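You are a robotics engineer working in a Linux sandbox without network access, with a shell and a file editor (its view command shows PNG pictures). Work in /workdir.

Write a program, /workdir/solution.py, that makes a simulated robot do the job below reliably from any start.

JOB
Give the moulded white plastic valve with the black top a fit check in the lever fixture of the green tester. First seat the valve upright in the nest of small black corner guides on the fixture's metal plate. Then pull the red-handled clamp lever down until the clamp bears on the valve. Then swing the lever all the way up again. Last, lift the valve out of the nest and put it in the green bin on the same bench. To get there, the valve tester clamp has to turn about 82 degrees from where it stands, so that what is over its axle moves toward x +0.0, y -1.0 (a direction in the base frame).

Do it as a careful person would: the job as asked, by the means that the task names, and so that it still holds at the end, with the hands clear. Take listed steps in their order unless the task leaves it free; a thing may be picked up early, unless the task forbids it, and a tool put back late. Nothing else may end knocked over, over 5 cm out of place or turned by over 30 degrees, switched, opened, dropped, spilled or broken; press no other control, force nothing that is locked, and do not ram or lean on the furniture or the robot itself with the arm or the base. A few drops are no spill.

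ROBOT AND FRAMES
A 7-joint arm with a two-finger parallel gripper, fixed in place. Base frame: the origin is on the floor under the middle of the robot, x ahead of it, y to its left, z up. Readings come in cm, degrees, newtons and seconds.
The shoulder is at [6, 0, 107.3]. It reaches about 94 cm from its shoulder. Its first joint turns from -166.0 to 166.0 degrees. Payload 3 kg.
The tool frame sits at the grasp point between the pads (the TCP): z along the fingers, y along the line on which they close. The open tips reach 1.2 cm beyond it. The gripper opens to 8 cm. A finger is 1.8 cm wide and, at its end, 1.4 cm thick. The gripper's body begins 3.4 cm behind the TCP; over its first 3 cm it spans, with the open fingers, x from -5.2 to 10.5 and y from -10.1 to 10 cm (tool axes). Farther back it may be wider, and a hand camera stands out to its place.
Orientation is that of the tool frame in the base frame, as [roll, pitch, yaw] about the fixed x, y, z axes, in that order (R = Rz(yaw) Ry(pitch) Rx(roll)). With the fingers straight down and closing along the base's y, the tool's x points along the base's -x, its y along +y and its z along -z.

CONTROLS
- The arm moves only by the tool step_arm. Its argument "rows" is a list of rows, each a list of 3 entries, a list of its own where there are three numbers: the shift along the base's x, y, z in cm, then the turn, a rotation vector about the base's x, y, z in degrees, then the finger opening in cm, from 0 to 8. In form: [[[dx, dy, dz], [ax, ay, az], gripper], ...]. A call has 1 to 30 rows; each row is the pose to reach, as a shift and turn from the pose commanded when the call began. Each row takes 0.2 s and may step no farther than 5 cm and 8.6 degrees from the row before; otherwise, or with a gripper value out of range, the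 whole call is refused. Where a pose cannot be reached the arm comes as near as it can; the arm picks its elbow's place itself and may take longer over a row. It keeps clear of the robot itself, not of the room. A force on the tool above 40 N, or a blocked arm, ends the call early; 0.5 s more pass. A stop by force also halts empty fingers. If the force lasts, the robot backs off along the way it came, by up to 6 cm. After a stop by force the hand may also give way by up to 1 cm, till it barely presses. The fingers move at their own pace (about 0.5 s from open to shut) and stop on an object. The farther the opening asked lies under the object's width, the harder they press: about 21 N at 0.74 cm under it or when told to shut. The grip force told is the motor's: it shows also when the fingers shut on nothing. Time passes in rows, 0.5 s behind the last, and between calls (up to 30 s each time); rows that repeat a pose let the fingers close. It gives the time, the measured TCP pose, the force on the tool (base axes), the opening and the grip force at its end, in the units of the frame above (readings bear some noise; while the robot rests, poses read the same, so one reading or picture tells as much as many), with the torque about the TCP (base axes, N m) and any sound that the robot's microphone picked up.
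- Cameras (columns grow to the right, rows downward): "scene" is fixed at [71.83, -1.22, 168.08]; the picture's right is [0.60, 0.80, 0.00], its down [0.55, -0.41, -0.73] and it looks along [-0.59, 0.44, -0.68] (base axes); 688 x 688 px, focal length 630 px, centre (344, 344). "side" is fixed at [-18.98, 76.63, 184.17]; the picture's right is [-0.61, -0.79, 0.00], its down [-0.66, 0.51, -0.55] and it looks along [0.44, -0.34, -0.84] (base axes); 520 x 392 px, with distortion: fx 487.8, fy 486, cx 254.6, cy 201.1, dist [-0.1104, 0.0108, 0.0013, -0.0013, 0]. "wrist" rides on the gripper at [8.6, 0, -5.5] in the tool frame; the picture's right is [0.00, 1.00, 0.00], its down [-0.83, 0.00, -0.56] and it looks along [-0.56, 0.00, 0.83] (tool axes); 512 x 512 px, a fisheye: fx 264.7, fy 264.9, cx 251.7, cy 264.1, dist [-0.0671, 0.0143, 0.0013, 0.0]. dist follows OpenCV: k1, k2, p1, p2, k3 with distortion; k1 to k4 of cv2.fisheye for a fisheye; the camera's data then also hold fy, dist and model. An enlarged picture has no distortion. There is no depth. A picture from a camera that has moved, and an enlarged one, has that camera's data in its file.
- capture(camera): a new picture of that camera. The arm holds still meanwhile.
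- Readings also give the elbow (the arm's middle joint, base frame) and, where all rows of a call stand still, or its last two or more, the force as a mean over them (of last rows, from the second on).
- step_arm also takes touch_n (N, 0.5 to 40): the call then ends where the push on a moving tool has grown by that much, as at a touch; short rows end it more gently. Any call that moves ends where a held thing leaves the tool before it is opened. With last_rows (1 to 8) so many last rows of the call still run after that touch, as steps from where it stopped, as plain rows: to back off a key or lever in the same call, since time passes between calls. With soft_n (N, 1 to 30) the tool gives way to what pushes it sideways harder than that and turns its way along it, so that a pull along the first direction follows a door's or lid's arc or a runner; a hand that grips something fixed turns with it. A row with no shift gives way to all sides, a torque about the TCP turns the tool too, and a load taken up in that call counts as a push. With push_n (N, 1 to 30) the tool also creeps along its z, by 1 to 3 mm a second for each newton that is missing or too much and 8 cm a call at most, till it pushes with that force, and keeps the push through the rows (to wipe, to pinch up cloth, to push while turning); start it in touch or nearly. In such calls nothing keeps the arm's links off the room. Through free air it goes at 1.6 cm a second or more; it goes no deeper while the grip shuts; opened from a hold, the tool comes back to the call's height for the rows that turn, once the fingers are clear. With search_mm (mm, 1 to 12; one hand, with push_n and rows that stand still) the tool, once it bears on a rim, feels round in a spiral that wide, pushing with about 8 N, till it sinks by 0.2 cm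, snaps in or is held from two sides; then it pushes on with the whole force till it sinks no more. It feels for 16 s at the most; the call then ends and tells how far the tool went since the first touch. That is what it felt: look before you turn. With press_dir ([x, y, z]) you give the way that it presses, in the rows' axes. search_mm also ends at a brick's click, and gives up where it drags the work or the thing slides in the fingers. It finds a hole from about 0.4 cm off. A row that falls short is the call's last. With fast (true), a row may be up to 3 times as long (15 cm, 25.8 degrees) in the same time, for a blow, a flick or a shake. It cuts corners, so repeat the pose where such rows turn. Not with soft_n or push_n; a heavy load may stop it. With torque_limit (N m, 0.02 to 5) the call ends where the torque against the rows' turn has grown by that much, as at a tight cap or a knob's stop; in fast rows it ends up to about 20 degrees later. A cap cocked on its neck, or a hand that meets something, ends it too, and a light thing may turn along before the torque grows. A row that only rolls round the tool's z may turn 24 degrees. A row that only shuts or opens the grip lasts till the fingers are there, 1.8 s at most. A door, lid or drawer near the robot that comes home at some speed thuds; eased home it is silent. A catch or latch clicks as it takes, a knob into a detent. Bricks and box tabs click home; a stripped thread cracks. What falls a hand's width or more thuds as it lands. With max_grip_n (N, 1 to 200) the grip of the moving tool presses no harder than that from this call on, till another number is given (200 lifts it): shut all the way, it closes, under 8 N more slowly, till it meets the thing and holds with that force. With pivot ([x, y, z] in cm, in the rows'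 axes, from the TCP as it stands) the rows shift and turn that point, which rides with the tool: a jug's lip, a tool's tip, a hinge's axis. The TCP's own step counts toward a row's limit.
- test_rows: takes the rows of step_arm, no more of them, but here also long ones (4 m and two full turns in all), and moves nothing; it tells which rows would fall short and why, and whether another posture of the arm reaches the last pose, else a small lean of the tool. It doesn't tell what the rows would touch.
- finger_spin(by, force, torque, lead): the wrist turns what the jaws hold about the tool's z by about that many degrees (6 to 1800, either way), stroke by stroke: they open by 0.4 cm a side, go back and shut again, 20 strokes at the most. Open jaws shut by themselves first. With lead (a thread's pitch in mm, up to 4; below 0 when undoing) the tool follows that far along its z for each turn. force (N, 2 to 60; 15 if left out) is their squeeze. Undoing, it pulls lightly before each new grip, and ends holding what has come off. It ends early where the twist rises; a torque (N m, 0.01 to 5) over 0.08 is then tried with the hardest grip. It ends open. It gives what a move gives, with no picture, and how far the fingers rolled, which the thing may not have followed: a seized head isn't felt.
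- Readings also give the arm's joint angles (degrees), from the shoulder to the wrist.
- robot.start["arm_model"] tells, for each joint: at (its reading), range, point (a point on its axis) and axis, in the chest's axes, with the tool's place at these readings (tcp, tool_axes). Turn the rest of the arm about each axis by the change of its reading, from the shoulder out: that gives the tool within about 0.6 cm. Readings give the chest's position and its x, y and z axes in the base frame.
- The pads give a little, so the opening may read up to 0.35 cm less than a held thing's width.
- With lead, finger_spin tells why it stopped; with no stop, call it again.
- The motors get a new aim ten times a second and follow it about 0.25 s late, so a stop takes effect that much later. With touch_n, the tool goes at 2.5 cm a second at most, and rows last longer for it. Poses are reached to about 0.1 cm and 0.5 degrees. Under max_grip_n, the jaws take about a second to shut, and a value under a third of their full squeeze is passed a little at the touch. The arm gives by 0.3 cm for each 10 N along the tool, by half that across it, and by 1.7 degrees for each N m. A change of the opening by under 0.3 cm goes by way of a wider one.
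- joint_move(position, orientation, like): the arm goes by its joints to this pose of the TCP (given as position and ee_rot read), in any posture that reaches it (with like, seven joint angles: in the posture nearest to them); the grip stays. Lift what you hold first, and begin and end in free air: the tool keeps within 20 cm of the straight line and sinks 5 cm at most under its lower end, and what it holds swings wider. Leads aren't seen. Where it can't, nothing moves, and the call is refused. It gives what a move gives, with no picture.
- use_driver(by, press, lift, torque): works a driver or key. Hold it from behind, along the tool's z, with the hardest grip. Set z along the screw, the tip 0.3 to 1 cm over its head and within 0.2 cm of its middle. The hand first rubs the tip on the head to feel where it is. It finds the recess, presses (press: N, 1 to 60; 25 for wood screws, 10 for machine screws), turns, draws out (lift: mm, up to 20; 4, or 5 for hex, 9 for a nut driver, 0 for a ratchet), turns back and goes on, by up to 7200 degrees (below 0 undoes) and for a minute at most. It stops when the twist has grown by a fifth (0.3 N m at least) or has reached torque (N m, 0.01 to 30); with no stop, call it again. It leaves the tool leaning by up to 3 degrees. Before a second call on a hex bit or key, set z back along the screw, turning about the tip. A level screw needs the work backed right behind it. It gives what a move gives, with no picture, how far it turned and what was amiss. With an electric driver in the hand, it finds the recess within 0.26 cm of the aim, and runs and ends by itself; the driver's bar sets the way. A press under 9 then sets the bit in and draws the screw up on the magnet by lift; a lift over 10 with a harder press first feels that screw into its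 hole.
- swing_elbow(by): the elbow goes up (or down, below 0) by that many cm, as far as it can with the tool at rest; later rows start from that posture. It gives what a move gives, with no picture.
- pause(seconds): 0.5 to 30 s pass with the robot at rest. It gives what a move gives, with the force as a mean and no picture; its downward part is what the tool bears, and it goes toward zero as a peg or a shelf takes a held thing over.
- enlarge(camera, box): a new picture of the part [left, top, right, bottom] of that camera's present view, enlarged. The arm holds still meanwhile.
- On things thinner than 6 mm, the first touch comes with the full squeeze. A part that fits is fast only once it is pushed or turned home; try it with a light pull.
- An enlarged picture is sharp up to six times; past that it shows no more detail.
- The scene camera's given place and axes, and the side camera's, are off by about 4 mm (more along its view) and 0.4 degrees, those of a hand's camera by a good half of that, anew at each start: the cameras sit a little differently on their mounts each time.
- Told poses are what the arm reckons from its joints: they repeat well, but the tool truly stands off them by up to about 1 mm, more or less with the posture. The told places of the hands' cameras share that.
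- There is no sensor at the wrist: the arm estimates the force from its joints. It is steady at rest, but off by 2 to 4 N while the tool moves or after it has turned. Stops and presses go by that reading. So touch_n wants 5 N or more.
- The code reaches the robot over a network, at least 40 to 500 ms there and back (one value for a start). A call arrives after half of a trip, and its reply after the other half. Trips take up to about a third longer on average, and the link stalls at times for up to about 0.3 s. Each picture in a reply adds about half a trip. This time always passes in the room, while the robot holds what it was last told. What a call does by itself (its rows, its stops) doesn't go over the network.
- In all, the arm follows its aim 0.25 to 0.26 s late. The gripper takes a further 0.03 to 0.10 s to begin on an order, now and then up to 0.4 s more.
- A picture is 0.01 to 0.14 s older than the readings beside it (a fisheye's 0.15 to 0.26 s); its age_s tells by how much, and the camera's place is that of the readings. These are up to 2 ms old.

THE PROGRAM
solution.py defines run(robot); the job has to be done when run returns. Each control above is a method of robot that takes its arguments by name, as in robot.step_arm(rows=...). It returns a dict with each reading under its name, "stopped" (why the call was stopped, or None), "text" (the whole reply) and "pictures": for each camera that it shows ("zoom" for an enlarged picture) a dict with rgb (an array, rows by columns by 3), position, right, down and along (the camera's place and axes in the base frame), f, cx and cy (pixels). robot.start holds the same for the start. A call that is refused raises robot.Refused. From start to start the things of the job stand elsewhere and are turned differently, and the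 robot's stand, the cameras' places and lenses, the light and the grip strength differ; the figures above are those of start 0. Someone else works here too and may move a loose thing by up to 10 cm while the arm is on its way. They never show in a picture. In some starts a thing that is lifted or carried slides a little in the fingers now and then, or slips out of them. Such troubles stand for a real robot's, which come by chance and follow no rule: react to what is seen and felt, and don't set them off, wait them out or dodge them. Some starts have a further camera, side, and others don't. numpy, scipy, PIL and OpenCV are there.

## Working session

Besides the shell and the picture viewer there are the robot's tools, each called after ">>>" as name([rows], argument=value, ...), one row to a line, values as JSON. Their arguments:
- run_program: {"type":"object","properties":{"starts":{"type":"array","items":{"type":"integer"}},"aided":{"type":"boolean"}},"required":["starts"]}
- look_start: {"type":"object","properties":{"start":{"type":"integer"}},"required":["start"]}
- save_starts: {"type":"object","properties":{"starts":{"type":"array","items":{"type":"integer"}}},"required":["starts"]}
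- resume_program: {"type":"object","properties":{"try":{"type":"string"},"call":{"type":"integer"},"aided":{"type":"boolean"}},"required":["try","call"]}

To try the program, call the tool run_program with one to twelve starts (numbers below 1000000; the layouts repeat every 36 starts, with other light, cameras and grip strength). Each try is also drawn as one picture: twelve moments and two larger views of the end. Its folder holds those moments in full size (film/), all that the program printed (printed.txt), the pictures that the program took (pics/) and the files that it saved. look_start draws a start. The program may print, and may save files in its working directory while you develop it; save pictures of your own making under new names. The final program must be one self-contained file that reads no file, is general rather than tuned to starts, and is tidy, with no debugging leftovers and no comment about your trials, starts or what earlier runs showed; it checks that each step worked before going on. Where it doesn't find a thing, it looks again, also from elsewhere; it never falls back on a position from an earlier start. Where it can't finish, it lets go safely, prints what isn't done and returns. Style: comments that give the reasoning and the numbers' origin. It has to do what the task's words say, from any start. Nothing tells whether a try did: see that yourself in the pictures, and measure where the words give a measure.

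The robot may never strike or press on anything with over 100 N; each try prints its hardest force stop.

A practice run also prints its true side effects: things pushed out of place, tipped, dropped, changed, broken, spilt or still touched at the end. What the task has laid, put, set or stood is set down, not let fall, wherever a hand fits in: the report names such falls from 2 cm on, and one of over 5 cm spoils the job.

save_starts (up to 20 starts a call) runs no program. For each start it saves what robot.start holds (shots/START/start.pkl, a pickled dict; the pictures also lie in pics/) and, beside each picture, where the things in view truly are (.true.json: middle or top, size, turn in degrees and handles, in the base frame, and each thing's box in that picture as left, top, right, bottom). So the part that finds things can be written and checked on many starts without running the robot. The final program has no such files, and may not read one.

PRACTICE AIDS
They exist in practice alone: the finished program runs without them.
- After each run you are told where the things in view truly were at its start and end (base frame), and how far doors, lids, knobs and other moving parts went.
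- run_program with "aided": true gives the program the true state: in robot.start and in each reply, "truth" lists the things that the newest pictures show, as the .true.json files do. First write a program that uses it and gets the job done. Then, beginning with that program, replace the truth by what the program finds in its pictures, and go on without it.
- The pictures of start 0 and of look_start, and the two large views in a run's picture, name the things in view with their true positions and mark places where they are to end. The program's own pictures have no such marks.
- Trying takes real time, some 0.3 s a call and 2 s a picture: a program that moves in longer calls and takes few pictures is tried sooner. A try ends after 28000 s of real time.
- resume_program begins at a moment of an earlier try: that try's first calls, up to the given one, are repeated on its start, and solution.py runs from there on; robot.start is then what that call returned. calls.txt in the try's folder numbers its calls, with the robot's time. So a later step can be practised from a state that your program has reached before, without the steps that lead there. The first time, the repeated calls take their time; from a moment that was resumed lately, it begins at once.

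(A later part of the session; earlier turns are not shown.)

View /tmp/m0.png

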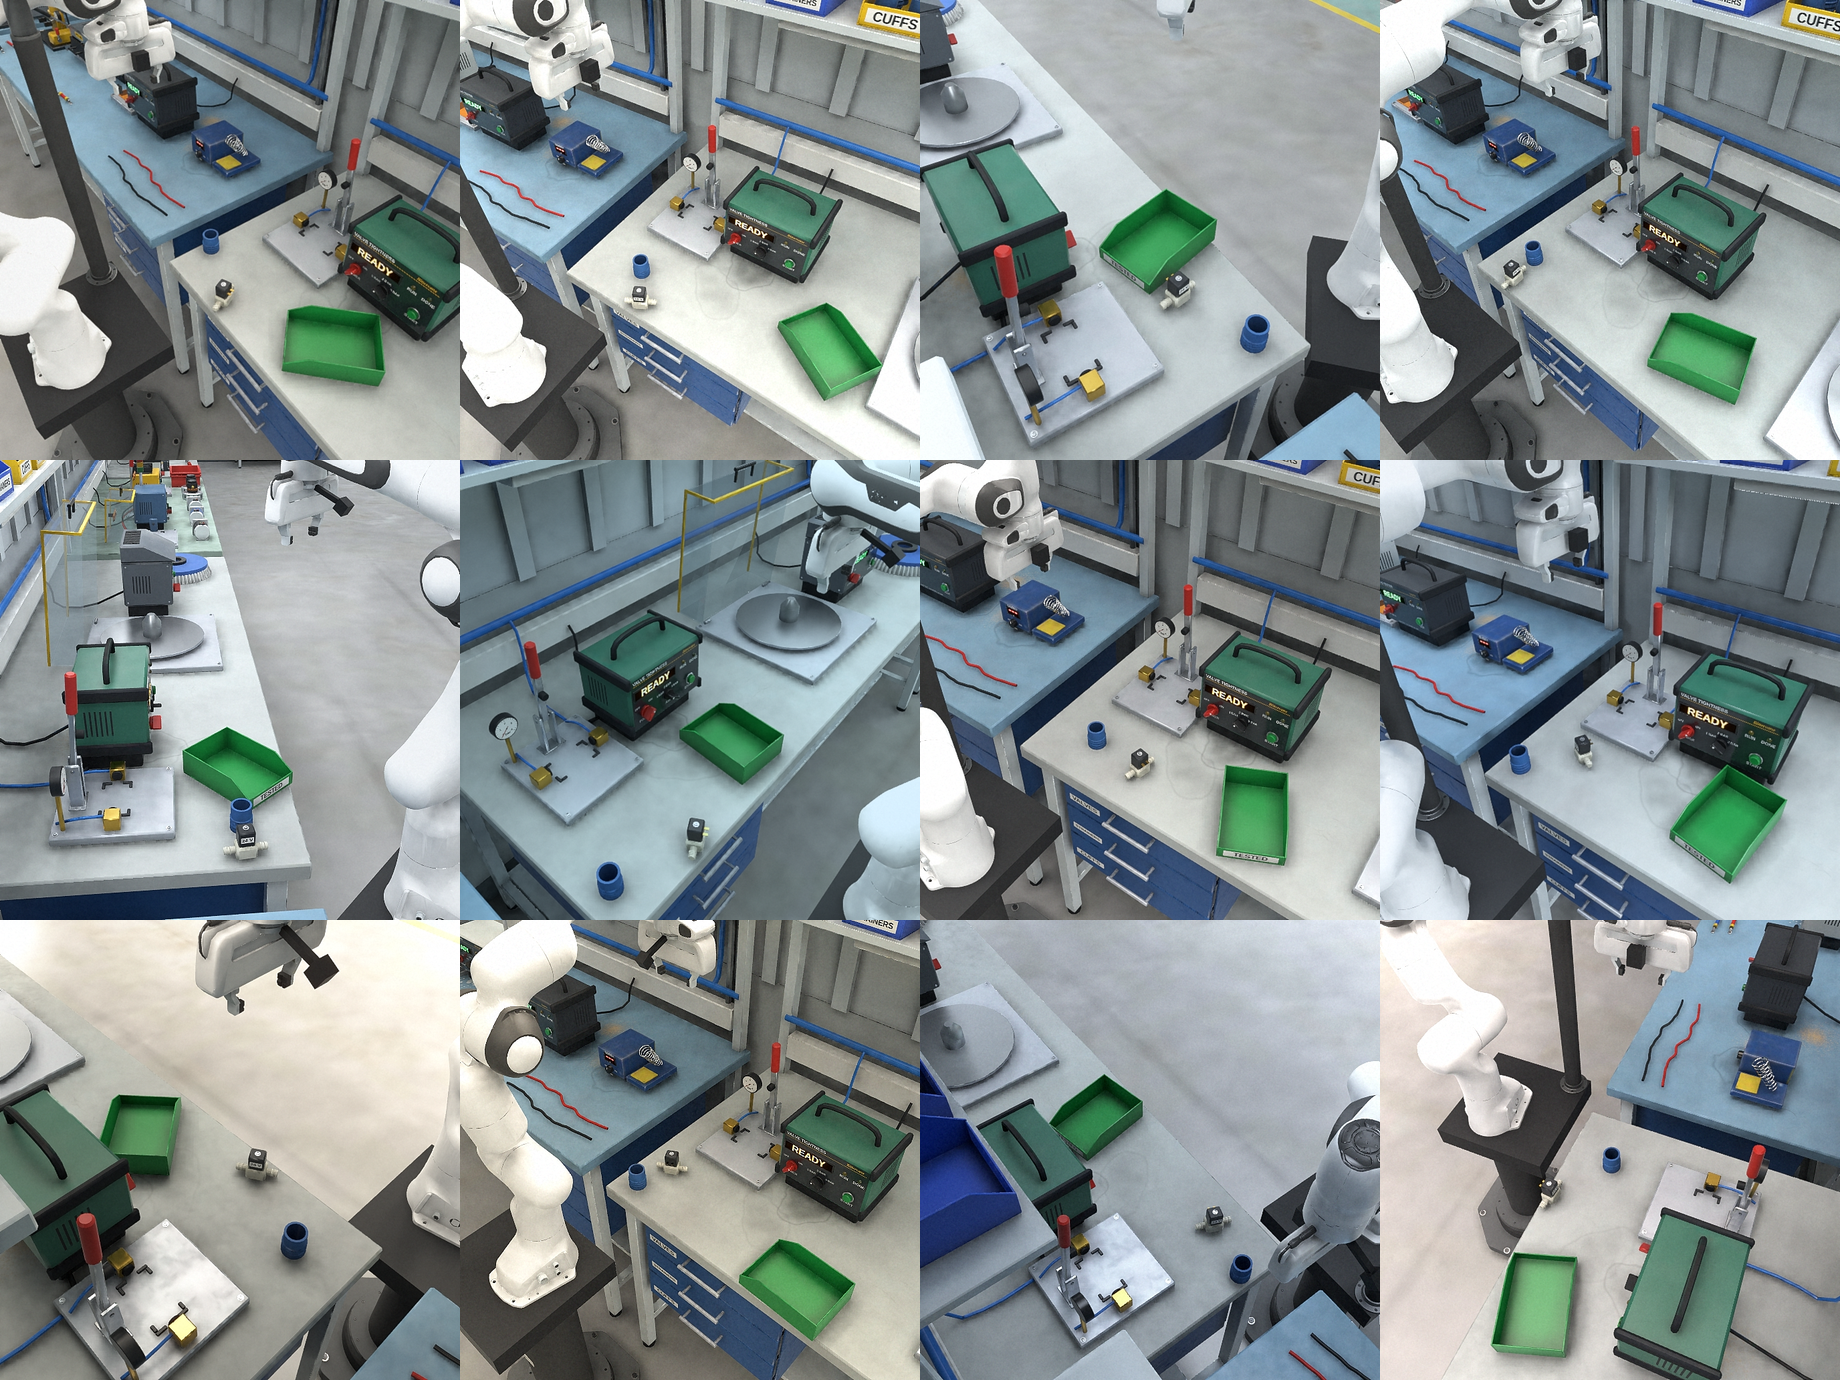

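View /tmp/m1.png

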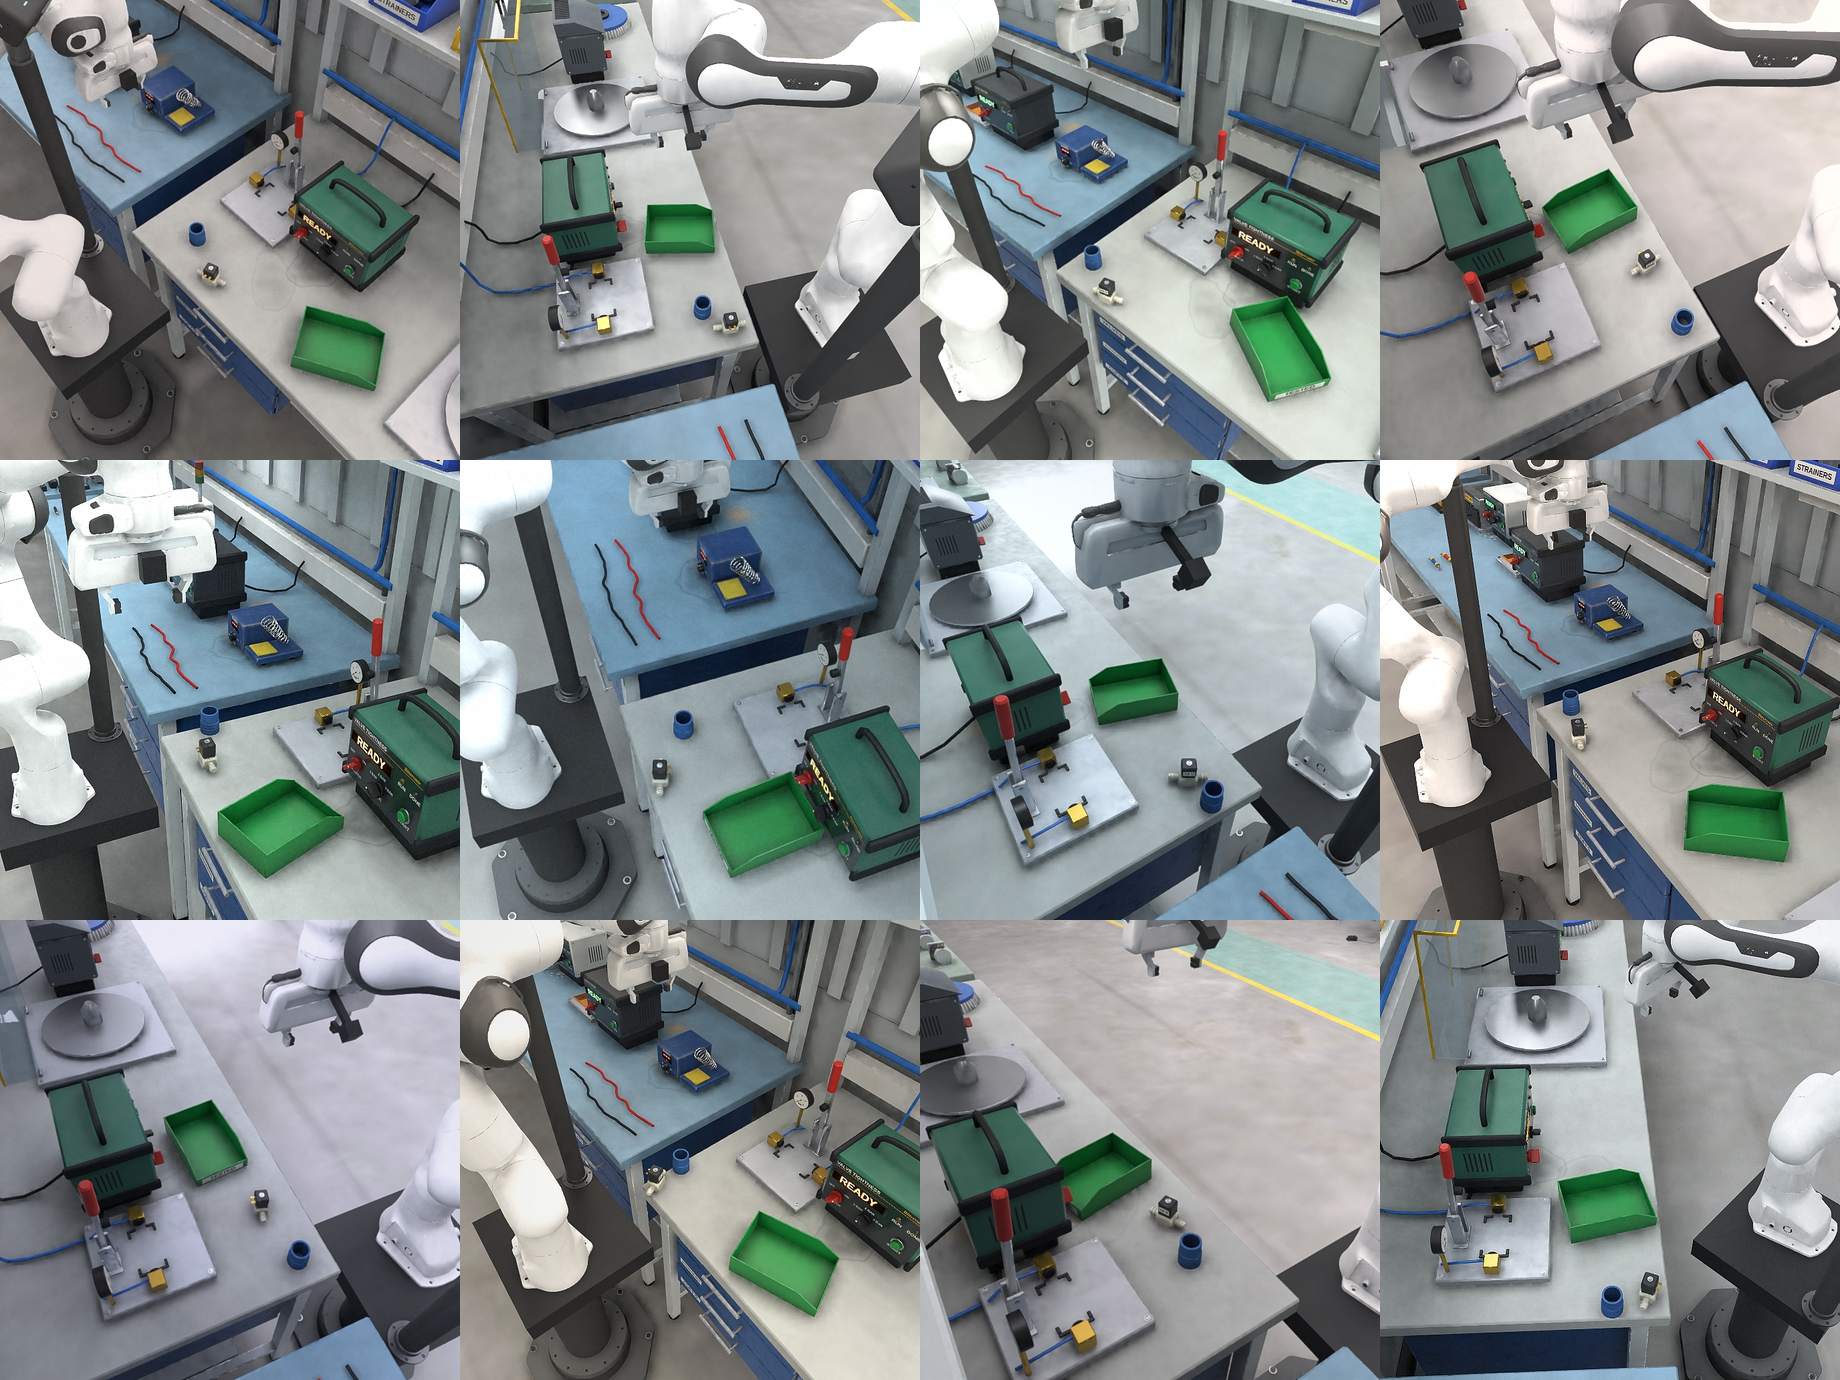

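View /tmp/m2.png

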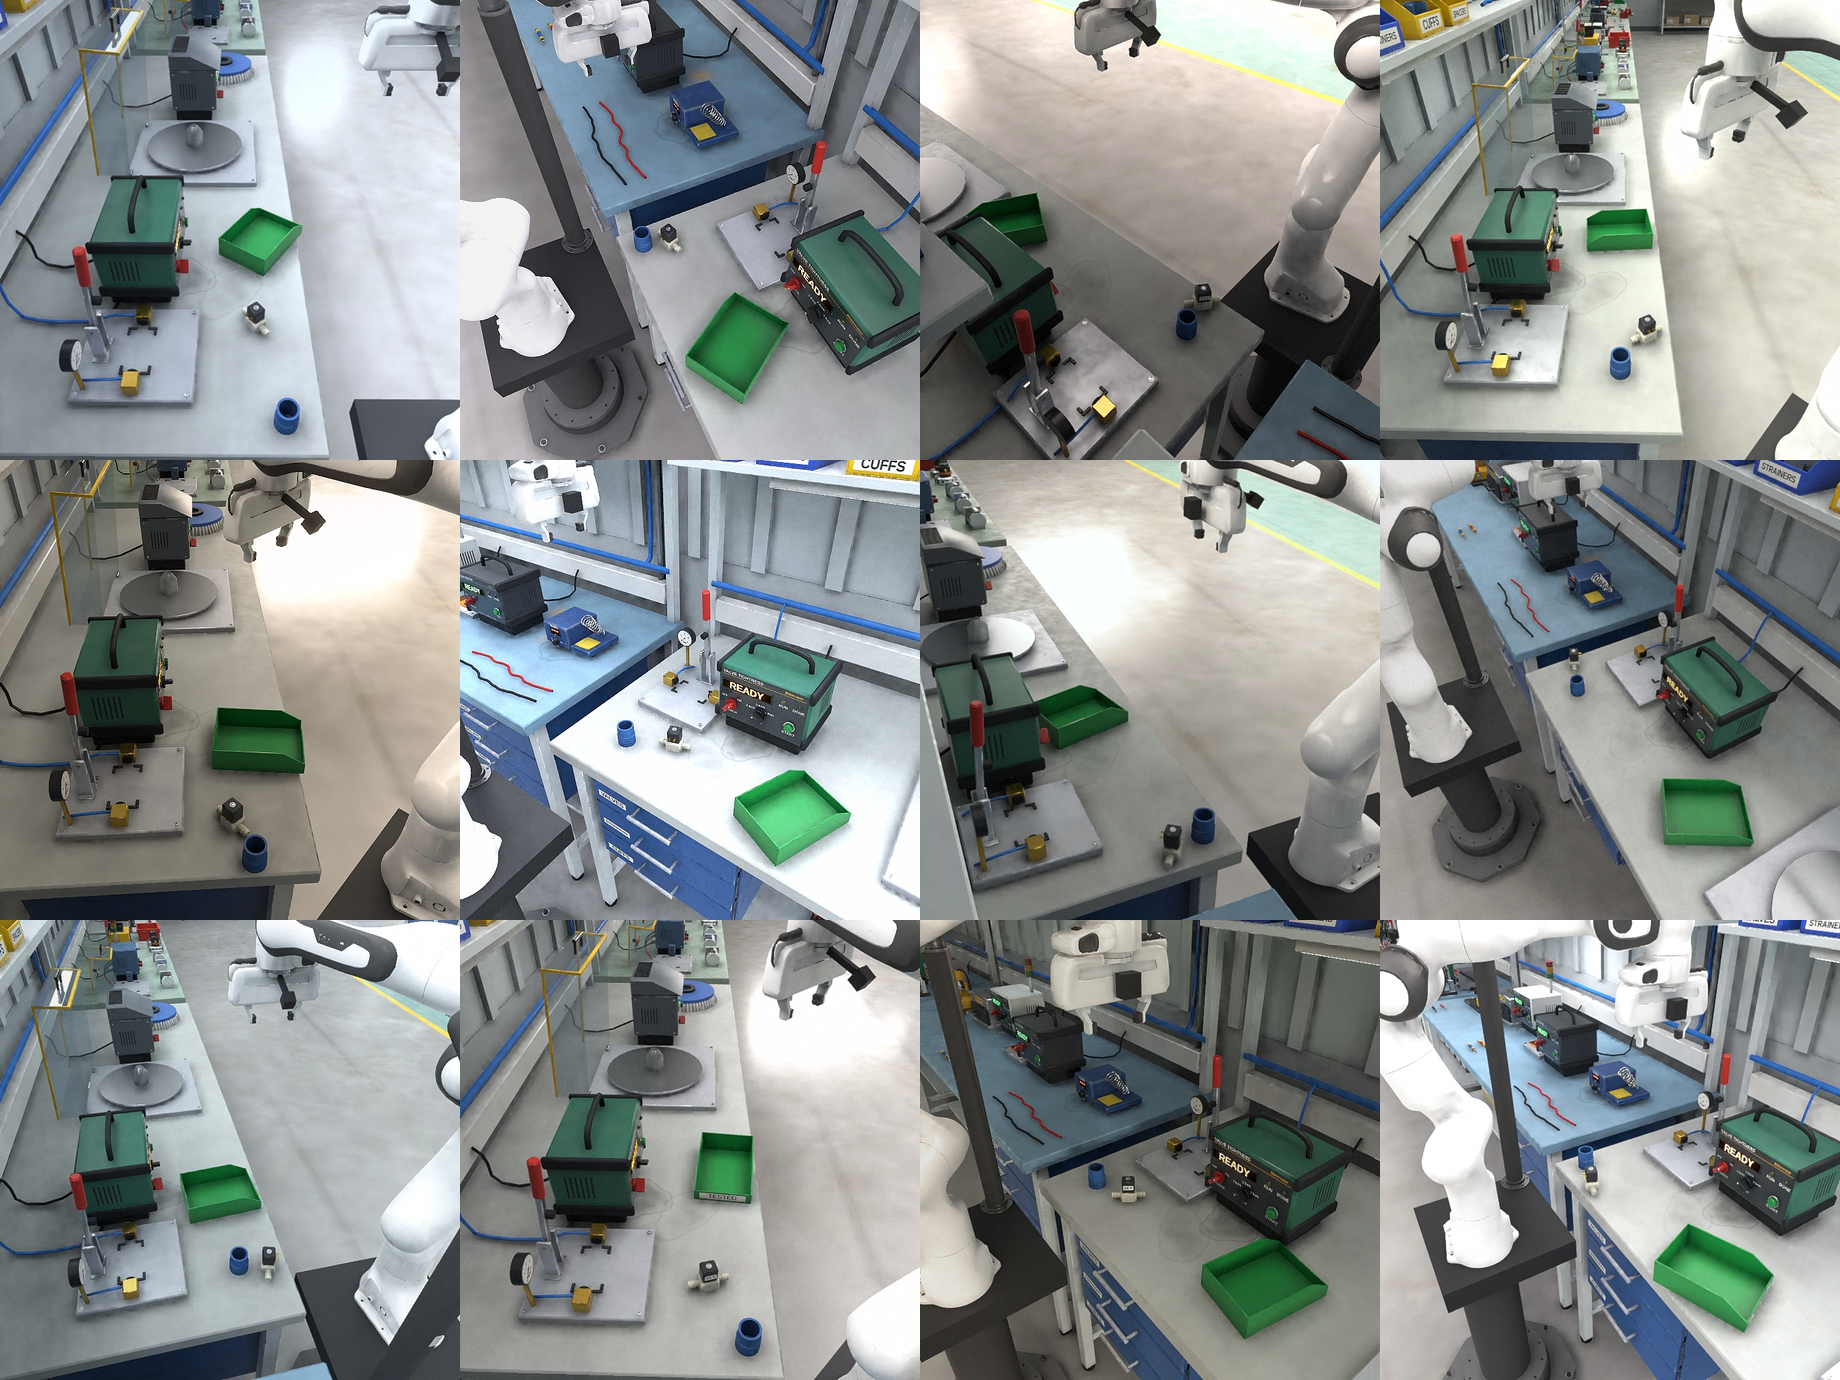

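```bash
cd /workdir; mkdir -p dev; cat > dev/base.py <<'E'
import numpy as np, cv2, pickle
from scipy.spatial.transform import Rotation as Rot
def unit(v):
    v=np.asarray(v,float); return v/np.linalg.norm(v)
def rz(a): return Rot.from_euler('z',a,degrees=True).as_matrix()
def rx(a): return Rot.from_euler('x',a,degrees=True).as_matrix()
def ry(a): return Rot.from_euler('y',a,degrees=True).as_matrix()
def project(cam,P):
    P=np.atleast_2d(P)-cam['position']
    x,y,z=P@cam['right'],P@cam['down'],P@cam['along']
    f=cam['f'];fy=cam.get('fy',f);m=cam.get('model')
    if m=='fisheye':
        r=np.hypot(x,y)+1e-12;t=np.arctan2(r,z);k=cam['dist']
        td=t*(1+k[0]*t**2+k[1]*t**4+k[2]*t**6+k[3]*t**8)
        u,v=x/r*td,y/r*td
    else:
        u,v=x/z,y/z
        if m=='radial':
            k1,k2,p1,p2,k3=cam['dist'];r2=u*u+v*v;g=1+k1*r2+k2*r2**2+k3*r2**3
            u,v=u*g+2*p1*u*v+p2*(r2+2*u*u),v*g+p1*(r2+2*v*v)+2*p2*u*v
    return np.stack([cam['cx']+f*u,cam['cy']+fy*v],1)
class Arm:
    def __init__(s,robot):
        s.r=robot;s.last=robot.start
        s.p=np.array(s.last['position'],float);s.R=Rot.from_euler('xyz',s.last['ee_rot'],degrees=True).as_matrix();s.g=8.0
    def meas(s):
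        return np.array(s.last['position'],float),Rot.from_euler('xyz',s.last['ee_rot'],degrees=True).as_matrix()
    def rows(s,poses,g=None,**kw):
        if g is not None: s.g=g
        for i in range(0,len(poses),30):
            ch=poses[i:i+30]
            rows=[[(p-s.p).tolist(),Rot.from_matrix(R@s.R.T).as_rotvec(degrees=True).tolist(),s.g] for p,R in ch]
            s.last=s.r.step_arm(rows=rows,**kw)
            if s.last['stopped']:
                print('STOP',s.last['text']);s.p,s.R=s.meas();return s.last
            s.p,s.R=ch[-1]
        return s.last
    def go(s,p,R=None,g=None,step=4,**kw):
        p=np.array(p,float);R=s.R if R is None else R
        rv=Rot.from_matrix(R@s.R.T).as_rotvec()
        n=max(1,int(np.ceil(max(np.linalg.norm(p-s.p)/step,np.degrees(np.linalg.norm(rv))/8))))
        return s.rows([(s.p+(p-s.p)*t,Rot.from_rotvec(rv*t).as_matrix()@s.R) for t in np.arange(1,n+1)/n],g,**kw)
DOWN=np.diag([-1.,1,-1])
E
cat dev/base.py > solution.py; cat >> solution.py <<'E'
def run(robot):
    T={t['name']:t for t in robot.start['truth']} if isinstance(robot.start['truth'],list) else robot.start['truth']
    print(T)
    A=Arm(robot)
    n=T['valve tester nest'];N=np.array(n['top']);F=rz(n['yaw'])
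    v=np.array(T['solenoid valve']['centre'])
    cam=robot.start['pictures']['scene']
    for P,h in ((v,45),(N,90),(N+F@[0,6,12],120)):
        u=project(cam,P)[0]
        r=robot.enlarge(camera='scene',box=[int(max(0,u[0]-h)),int(max(0,u[1]-h)),int(min(688,u[0]+h)),int(min(688,u[1]+h))])
        print(r['text'],{k:(x if k!='rgb' else x.shape) for k,x in r['pictures']['zoom'].items()})
    R=F@rz(90)@DOWN
    A.go(N+F@[0,-20,38],R);print(A.last['text'],list(A.last.get('pictures',{})))
    A.go(N+F@[0,-12,20],R);print(A.last['text'])
    r=robot.capture(camera='wrist');print(r['text'])
    r=robot.enlarge(camera='wrist',box=[156,156,356,356]);print(r['text'],{k:(x if k!='rgb' else x.shape) for k,x in r['pictures']['zoom'].items()})
    A.go(N+F@[0,-5,12],R);print(A.last['text'])
    r=robot.capture(camera='wrist')
    r=robot.enlarge(camera='wrist',box=[156,156,356,356])
    r=robot.capture(camera='scene');r=robot.capture(camera='side')
    A.go(N+F@[0,-12,20],R)
    A.go(v+[0,0,20],R)
    A.go(v+[0,0,8],R)
    r=robot.capture(camera='wrist')
    r=robot.enlarge(camera='wrist',box=[156,120,356,320])
    A.go(v+[0,0,20],R)
E
```

```text
(no output)
```

>>> run_program(starts=[2], aided=true)

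```text
start 2: the program ran to its end; ended at 12 s after 18 calls; force stops 0; side effects: none; picture: runs/003_start2/film.png
truly, at the start (base frame, cm): solenoid valve middle [43.4, 21.1, 88.3], turned -126.0 degrees; valve tester nest top [58.7, 37.5, 87.0], turned -45.0 degrees; valve tester clamp middle [63.3, 42.0, 106.8], turned to 85.0 degrees (shut -3.0, open 85.0); parts bin middle [49.8, 9.2, 88.0], turned 150.0 degrees; valve tester power switch middle [64.8, 19.9, 95.0], turned to 90.0 degrees (shut 0.0, open 90.0); valve tester air dial middle [70.3, 14.4, 95.0], turned to 0.0 degrees (shut 0.0, open 120.0)
truly, at the end (base frame, cm): solenoid valve middle [43.4, 21.1, 88.3], turned -126.0 degrees; valve tester nest top [58.7, 37.5, 87.0], turned -45.0 degrees; valve tester clamp middle [63.3, 42.0, 106.8], turned to 85.0 degrees (shut -3.0, open 85.0); parts bin middle [49.8, 9.2, 88.0], turned 150.0 degrees; valve tester power switch middle [64.8, 19.9, 95.0], turned to 90.0 degrees (shut 0.0, open 90.0); hose cuff middle [28.6, 27.2, 87.7], turned 45.0 degrees; valve tester right sealing cup middle [63.6, 32.5, 88.7], slid to -0.0 (shut 0.0, open 2.6); valve tester air dial middle [70.3, 14.4, 95.0], turned to 0.0 degrees (shut 0.0, open 120.0); valve tester left sealing cup middle [53.8, 42.4, 88.7], slid to -0.0 (shut 0.0, open 2.6); valve tester start button middle [76.2, 9.3, 95.0], slid to -0.0 (shut 0.0, open 0.4)
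truly, parts that move: valve tester clamp turns from -3 (shut) to 85 (open) degrees: 85 at the start, 85 to 85 on the way, 85 at the end; valve tester power switch turns from 0 (shut) to 90 (open) degrees: 90 at the start, 90 to 90 on the way, 90 at the end; valve tester air dial turns from 0 (shut) to 120 (open) degrees: 0 at the start, 0 to 0 on the way, 0 at the end; valve tester left sealing cup slides from 0 (shut) to 26 (open) mm: -0 at the start, -0 to -0 on the way, -0 at the end; valve tester right sealing cup slides from 0 (shut) to 26 (open) mm: -0 at the start, -0 to -0 on the way, -0 at the end; valve tester start button slides from 0 (shut) to 4 (open) mm: -0 at the start, -0 to -0 on the way, -0 at the end
120.0]}}
7.64 times; it has an f, cx and cy of its own {'position': array([ 34.72,  79.05, 163.95]), 'right': array([-0.9735, -0.2289,  0.    ]), 'down': array([-0.1639,  0.6971, -0.698 ]), 'along': array([ 0.1598, -0.6795, -0.7161]), 'f': 5816.4, 'cx': 53.5, 'cy': -328.7, 'age_s': 0.112, 'rgb': (688, 688, 3)}
3.82 times; it has an f, cx and cy of its own {'position': array([ 34.72,  79.05, 163.95]), 'right': array([-0.9735, -0.2289,  0.    ]), 'down': array([-0.1639,  0.6971, -0.698 ]), 'along': array([ 0.1598, -0.6795, -0.7161]), 'f': 2908.2, 'cx': 806.5, 'cy': -347.8, 'age_s': 0.124, 'rgb': (688, 688, 3)}
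2.87 times; it has an f, cx and cy of its own {'position': array([ 34.72,  79.05, 163.95]), 'right': array([-0.9735, -0.2289,  0.    ]), 'down': array([-0.1639,  0.6971, -0.698 ]), 'along': array([ 0.1598, -0.6795, -0.7161]), 'f': 2181.1, 'cx': 885.8, 'cy': -74.5, 'age_s': 0.11, 'rgb': (688, 688, 3)}
clock: 2.7
position: [44.55, 23.38, 125.01]
ee_rot: [-179.9, -0.2, -134.9]
contact_force: [1.0, 0.5, 2.2]
wrist_torque: [0.03, 0.04, -0.08]
width: 8.0
grip_force: 0.1
joint angles: [16.4, -19.5, 12.2, 112.4, 3.9, 86.8, -17.4]
elbow: [2.71, 0.8, 139.79]
joints allow a turn about the tool's z of: [140.0, -200.0]
chest position: [-0.01, -0.01, 107.3]
chest axes: [[1.0, 0.0, 0.0001], [0.0, 1.0, 0.0], [-0.0001, 0.0, 1.0]] []
clock: 4.3
position: [50.19, 29.01, 107.07]
ee_rot: [-180.0, -0.2, -135.2]
contact_force: [0.7, -0.2, 2.4]
wrist_torque: [0.14, -0.06, -0.17]
width: 8.0
grip_force: 0.0
joint angles: [17.1, -3.1, 15.9, 122.2, 0.9, 61.0, -12.3]
elbow: [11.29, 3.99, 139.34]
joints allow a turn about the tool's z of: [130.0, -190.0]
chest position: [-0.02, -0.01, 107.3]
chest axes: [[1.0, 0.0, 0.0002], [0.0, 1.0, 0.0], [-0.0002, 0.0, 1.0]]
taken
2.23 times; it has an f, cx and cy of its own {'position': array([ 44.11,  22.88, 112.52]), 'right': array([-7.043e-01,  7.099e-01,  4.000e-04]), 'down': array([0.5884, 0.5834, 0.5598]), 'along': array([ 0.3972,  0.3945, -0.8287]), 'f': 591.2, 'cx': 243.2, 'cy': 279.2, 'age_s': 0.204, 'rgb': (512, 512, 3)}
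clock: 5.9
position: [55.23, 33.96, 99.01]
ee_rot: [-180.0, -0.2, -135.2]
contact_force: [1.3, 0.4, 1.9]
wrist_torque: [-0.06, 0.03, -0.16]
width: 8.0
grip_force: 0.1
joint angles: [19.0, 14.0, 16.4, 113.2, -4.9, 53.7, -6.9]
elbow: [19.69, 7.2, 136.0]
joints allow a turn about the tool's z of: [130.0, -230.0]
chest position: [-0.01, -0.01, 107.3]
chest axes: [[1.0, 0.0, 0.0001], [0.0, 1.0, 0.0], [-0.0001, 0.0, 1.0]]
```

```bash
cd /workdir; ls runs/003_start2 runs/003_start2/pics; cat runs/003_start2/calls.txt; cat > dev/mont.py <<'E'
import sys
from PIL import Image
out,cols,size=sys.argv[1],int(sys.argv[2]),int(sys.argv[3]);fs=sys.argv[4:]
W=Image.new('RGB',(cols*size,-(-len(fs)//cols)*size))
for j,f in enumerate(fs):
    im=Image.open(f).convert('RGB');k=size/max(im.size)
    W.paste(im.resize((int(im.width*k),int(im.height*k)),Image.LANCZOS),((j%cols)*size,(j//cols)*size))
W.save(out)
E
python3 dev/mont.py /tmp/a.png 3 640 $(ls runs/003_start2/pics/*zoom*.png)
```

```text
runs/003_start2:
calls.txt
film
film.png
pics
printed.txt
solution.py

runs/003_start2/pics:
000_scene.json
000_scene.png
000_side.json
000_side.png
000_wrist.json
000_wrist.png
001_zoom.json
001_zoom.png
002_zoom.json
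002_zoom.png
003_zoom.json
003_zoom.png
006_wrist.json
006_wrist.png
007_zoom.json
007_zoom.png
010_wrist.json
010_wrist.png
011_zoom.json
011_zoom.png
012_scene.json
012_scene.png
013_side.json
013_side.png
017_wrist.json
017_wrist.png
018_zoom.json
018_zoom.png
1 0.3 s enlarge
2 0.6 s enlarge
3 0.8 s enlarge
4 2.7 s step_arm
5 4.3 s step_arm
6 4.5 s capture
7 4.6 s enlarge
8 5.9 s step_arm
9 6.1 s capture
10 6.2 s enlarge
11 6.4 s capture
12 6.7 s capture
13 8.0 s step_arm
14 9.2 s step_arm
15 10.4 s step_arm
16 10.5 s capture
17 10.7 s enlarge
18 12.0 s step_arm
```

View /tmp/a.png

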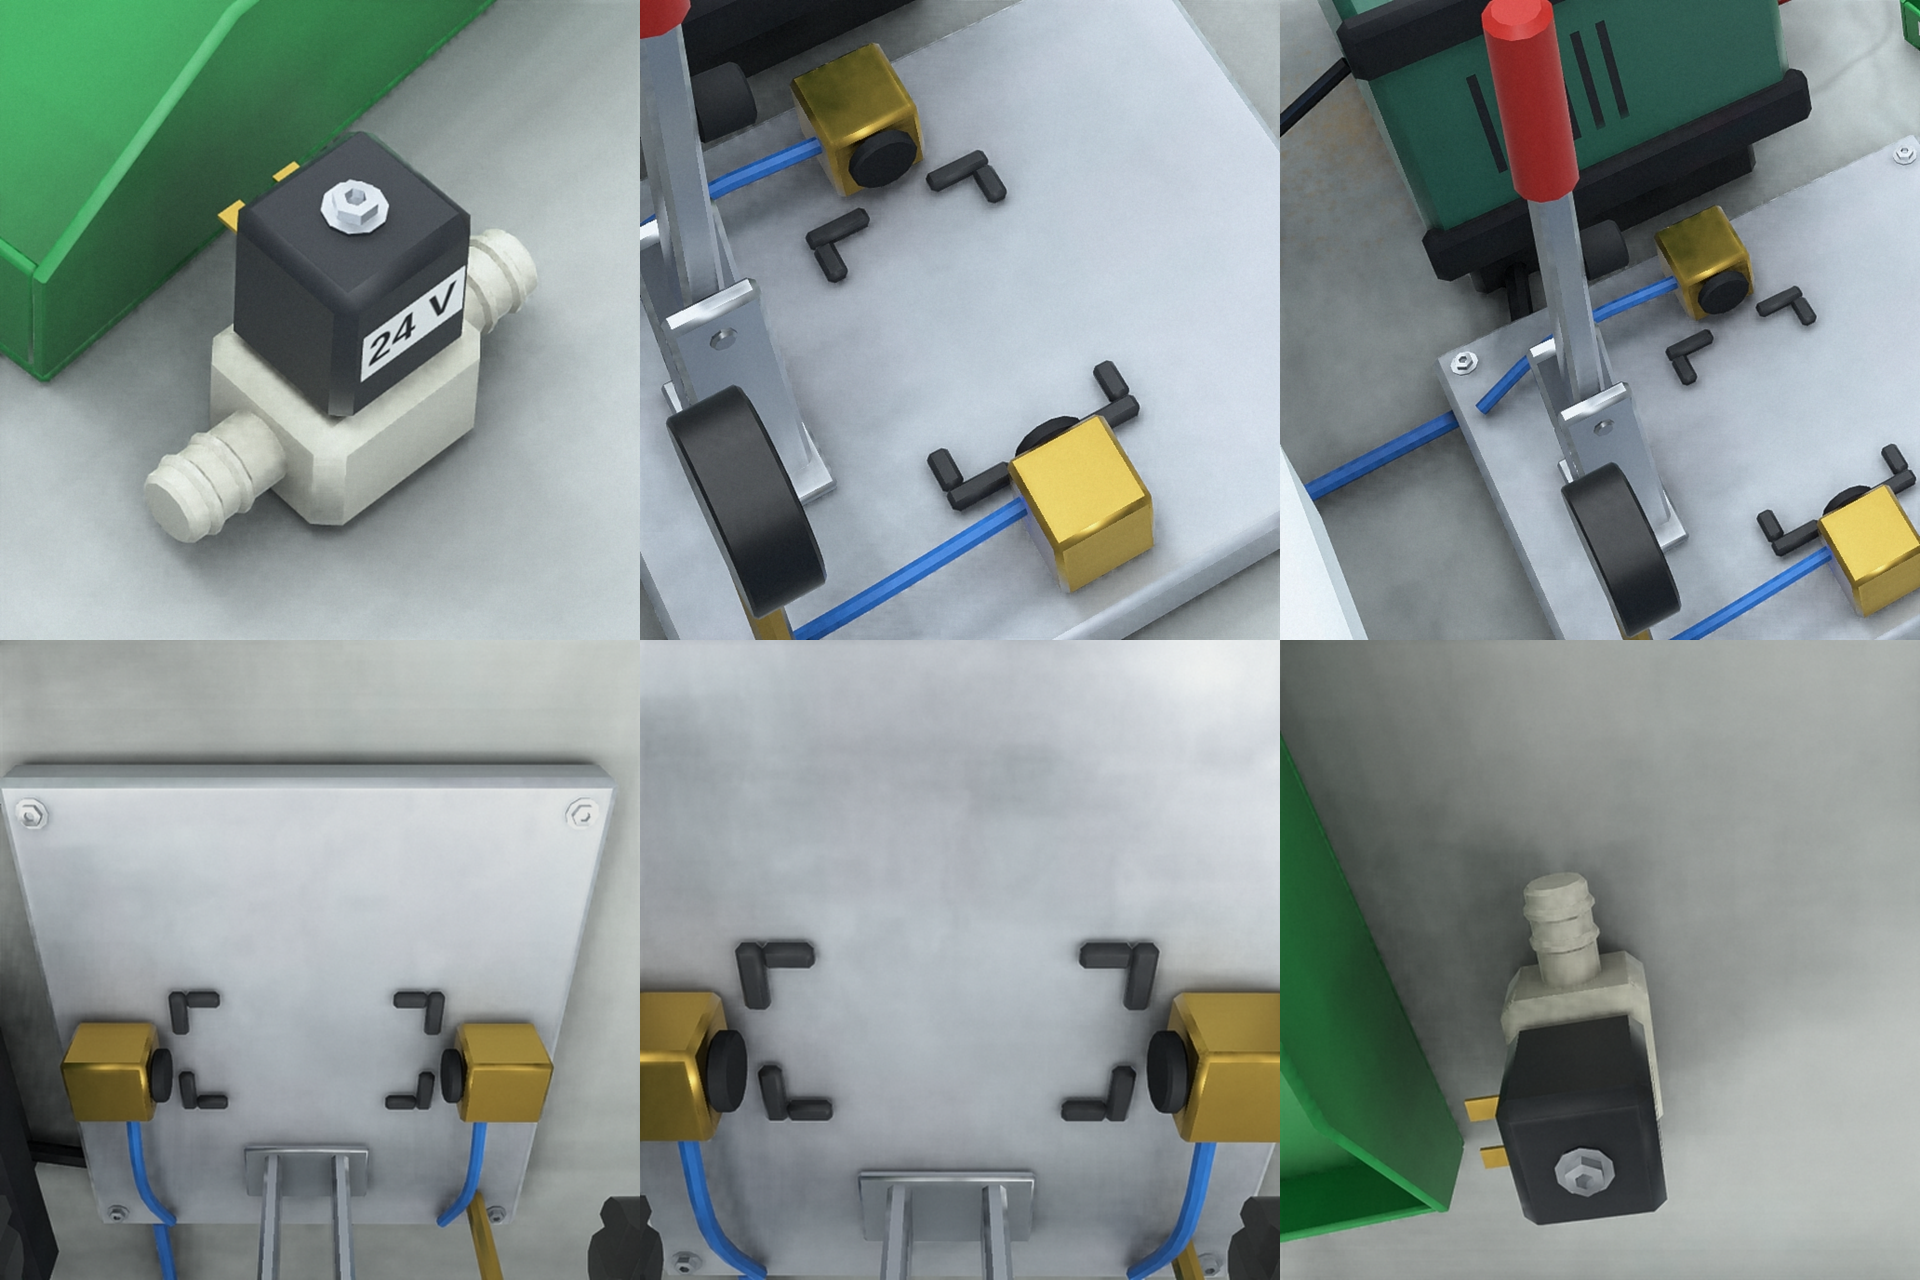

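```bash
cd /workdir; P=runs/003_start2/pics; python3 dev/mont.py /tmp/a.png 3 640 $P/006_wrist.png $P/010_wrist.png $P/017_wrist.png $P/012_scene.png $P/013_side.png; cat runs/003_start2/printed.txt | head -3
```

```text
{'solenoid valve': {'name': 'solenoid valve', 'centre': [43.4, 21.1, 88.3], 'size': [8.4, 3.4, 6.6], 'yaw': -126.0, 'tilt': 0, 'foot_top_z': [85.0, 91.6]}, 'valve tester nest': {'name': 'valve tester nest', 'top': [58.7, 37.5, 87.0], 'size': [10.0, 5.0], 'yaw': -45.0}, 'valve tester clamp': {'name': 'valve tester clamp', 'centre': [63.3, 42.0, 106.8], 'handles': [[62.9, 41.7, 112.8]], 'moves': 'turns', 'axis': [-0.71, 0.71, 0.0], 'pivot': [64.0, 42.8, 95.8], 'now': 85.0, 'shut_open': [-3.0, 85.0]}, 'parts bin': {'name': 'parts bin', 'centre': [49.8, 9.2, 88.0], 'size': [14.0, 20.0, 6.0], 'yaw': 150.0, 'tilt': 0, 'foot_top_z': [85.0, 91.0]}, 'valve tester power switch': {'name': 'valve tester power switch', 'centre': [64.8, 19.9, 95.0], 'handles': [[64.3, 19.4, 95.0]], 'moves': 'turns', 'axis': [0.71, 0.71, 0.0], 'pivot': [65.5, 20.7, 95.0], 'now': 90.0, 'shut_open': [0.0, 90.0]}, 'valve tester air dial': {'name': 'valve tester air dial', 'centre': [70.3, 14.4, 95.0], 'handles': [[69.8, 13.9, 95.0]], 'moves': 'turns', 'axis': [0.71, 0.71, 0.0], 'pivot': [71.1, 15.2, 95.0], 'now': 0.0, 'shut_open': [0.0, 120.0]}}
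7.64 times; it has an f, cx and cy of its own {'position': array([ 34.72,  79.05, 163.95]), 'right': array([-0.9735, -0.2289,  0.    ]), 'down': array([-0.1639,  0.6971, -0.698 ]), 'along': array([ 0.1598, -0.6795, -0.7161]), 'f': 5816.4, 'cx': 53.5, 'cy': -328.7, 'age_s': 0.112, 'rgb': (688, 688, 3)}
3.82 times; it has an f, cx and cy of its own {'position': array([ 34.72,  79.05, 163.95]), 'right': array([-0.9735, -0.2289,  0.    ]), 'down': array([-0.1639,  0.6971, -0.698 ]), 'along': array([ 0.1598, -0.6795, -0.7161]), 'f': 2908.2, 'cx': 806.5, 'cy': -347.8, 'age_s': 0.124, 'rgb': (688, 688, 3)}
```

View /tmp/a.png

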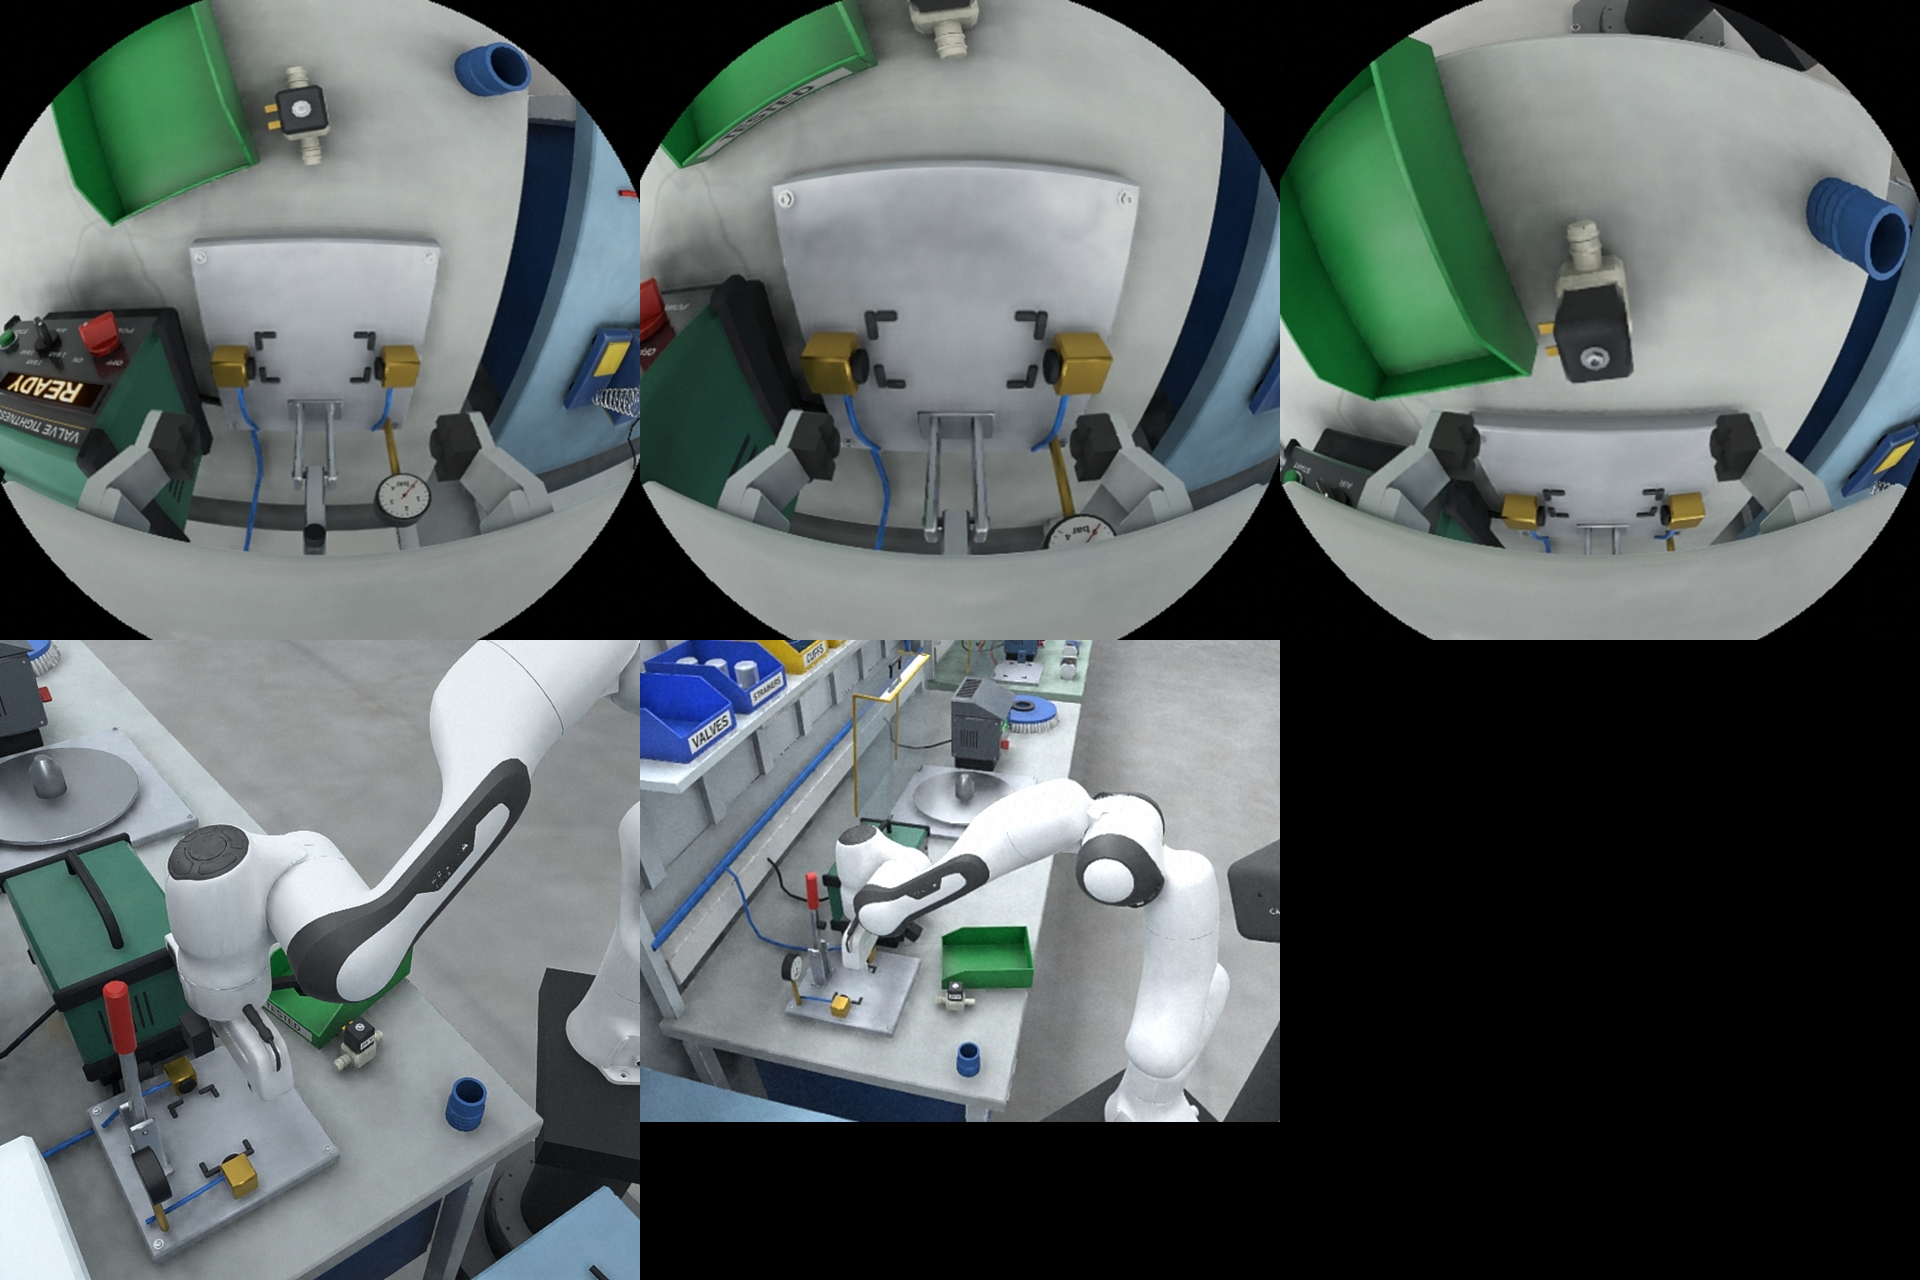

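```bash
cd /workdir; cat dev/base.py > solution.py; cat >> solution.py <<'E'
def zoom(robot,name,cam,P,half):
    u=project(cam,P)[0];h=half*cam['f']/np.linalg.norm(P-cam['position'])
    H,W=cam['rgb'].shape[:2]
    return robot.enlarge(camera=name,box=[int(max(0,u[0]-h)),int(max(0,u[1]-h)),int(min(W,u[0]+h)),int(min(H,u[1]+h))])
def run(robot):
    T={t['name']:t for t in robot.start['truth']}
    A=Arm(robot)
    n=T['valve tester nest'];N=np.array(n['top']);F=rz(n['yaw'])
    v=np.array(T['solenoid valve']['centre']);vy=T['solenoid valve']['yaw']
    cam=robot.start['pictures']['scene']
    zoom(robot,'scene',cam,N+F@[0,5,16],18)
    R=F@rz(90)@DOWN
    A.go(N+F@[0,-20,38],R)
    A.go(N+F@[0,-20,20],R);robot.pause(seconds=0.5)
    zoom(robot,'scene',cam,N+F@[0,-20,32],20)
    # look at the lever from the front and from the left
    A.go(N+F@[0,-22,28],F@rx(35)@rz(90)@DOWN);robot.pause(seconds=0.5);robot.capture(camera='wrist');robot.enlarge(camera='wrist',box=[100,80,400,380])
    A.go(N+F@[-22,-12,28],F@rz(-50)@rx(20)@rz(90)@DOWN);robot.pause(seconds=0.5);robot.capture(camera='wrist');robot.enlarge(camera='wrist',box=[100,80,400,380])
    A.go(N+F@[-22,5,24],F@rz(-90)@rx(20)@rz(90)@DOWN);print(A.last['text']);robot.pause(seconds=0.5);robot.capture(camera='wrist');robot.enlarge(camera='wrist',box=[100,80,400,380])
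    A.go(N+F@[-18,-20,28],R)
    # the valve from above and from two sides
    A.go(v+F@[0,8,14],R);robot.pause(seconds=0.5);c=robot.capture(camera='wrist')['pictures']['wrist'];zoom(robot,'wrist',c,v,6)
    for a in (0,90):
        yaw=(vy+a-n['yaw']+90)%180-90
        G=F@rz(yaw)
        A.go(v+[0,0,14],G@rz(90)@DOWN)
        A.go(v+G@[0,-4,9],G@rx(20)@rz(90)@DOWN);robot.pause(seconds=0.5);c=robot.capture(camera='wrist')['pictures']['wrist'];zoom(robot,'wrist',c,v,6)
        A.go(v+[0,0,14],G@rz(90)@DOWN)
E
```

```text
(no output)
```

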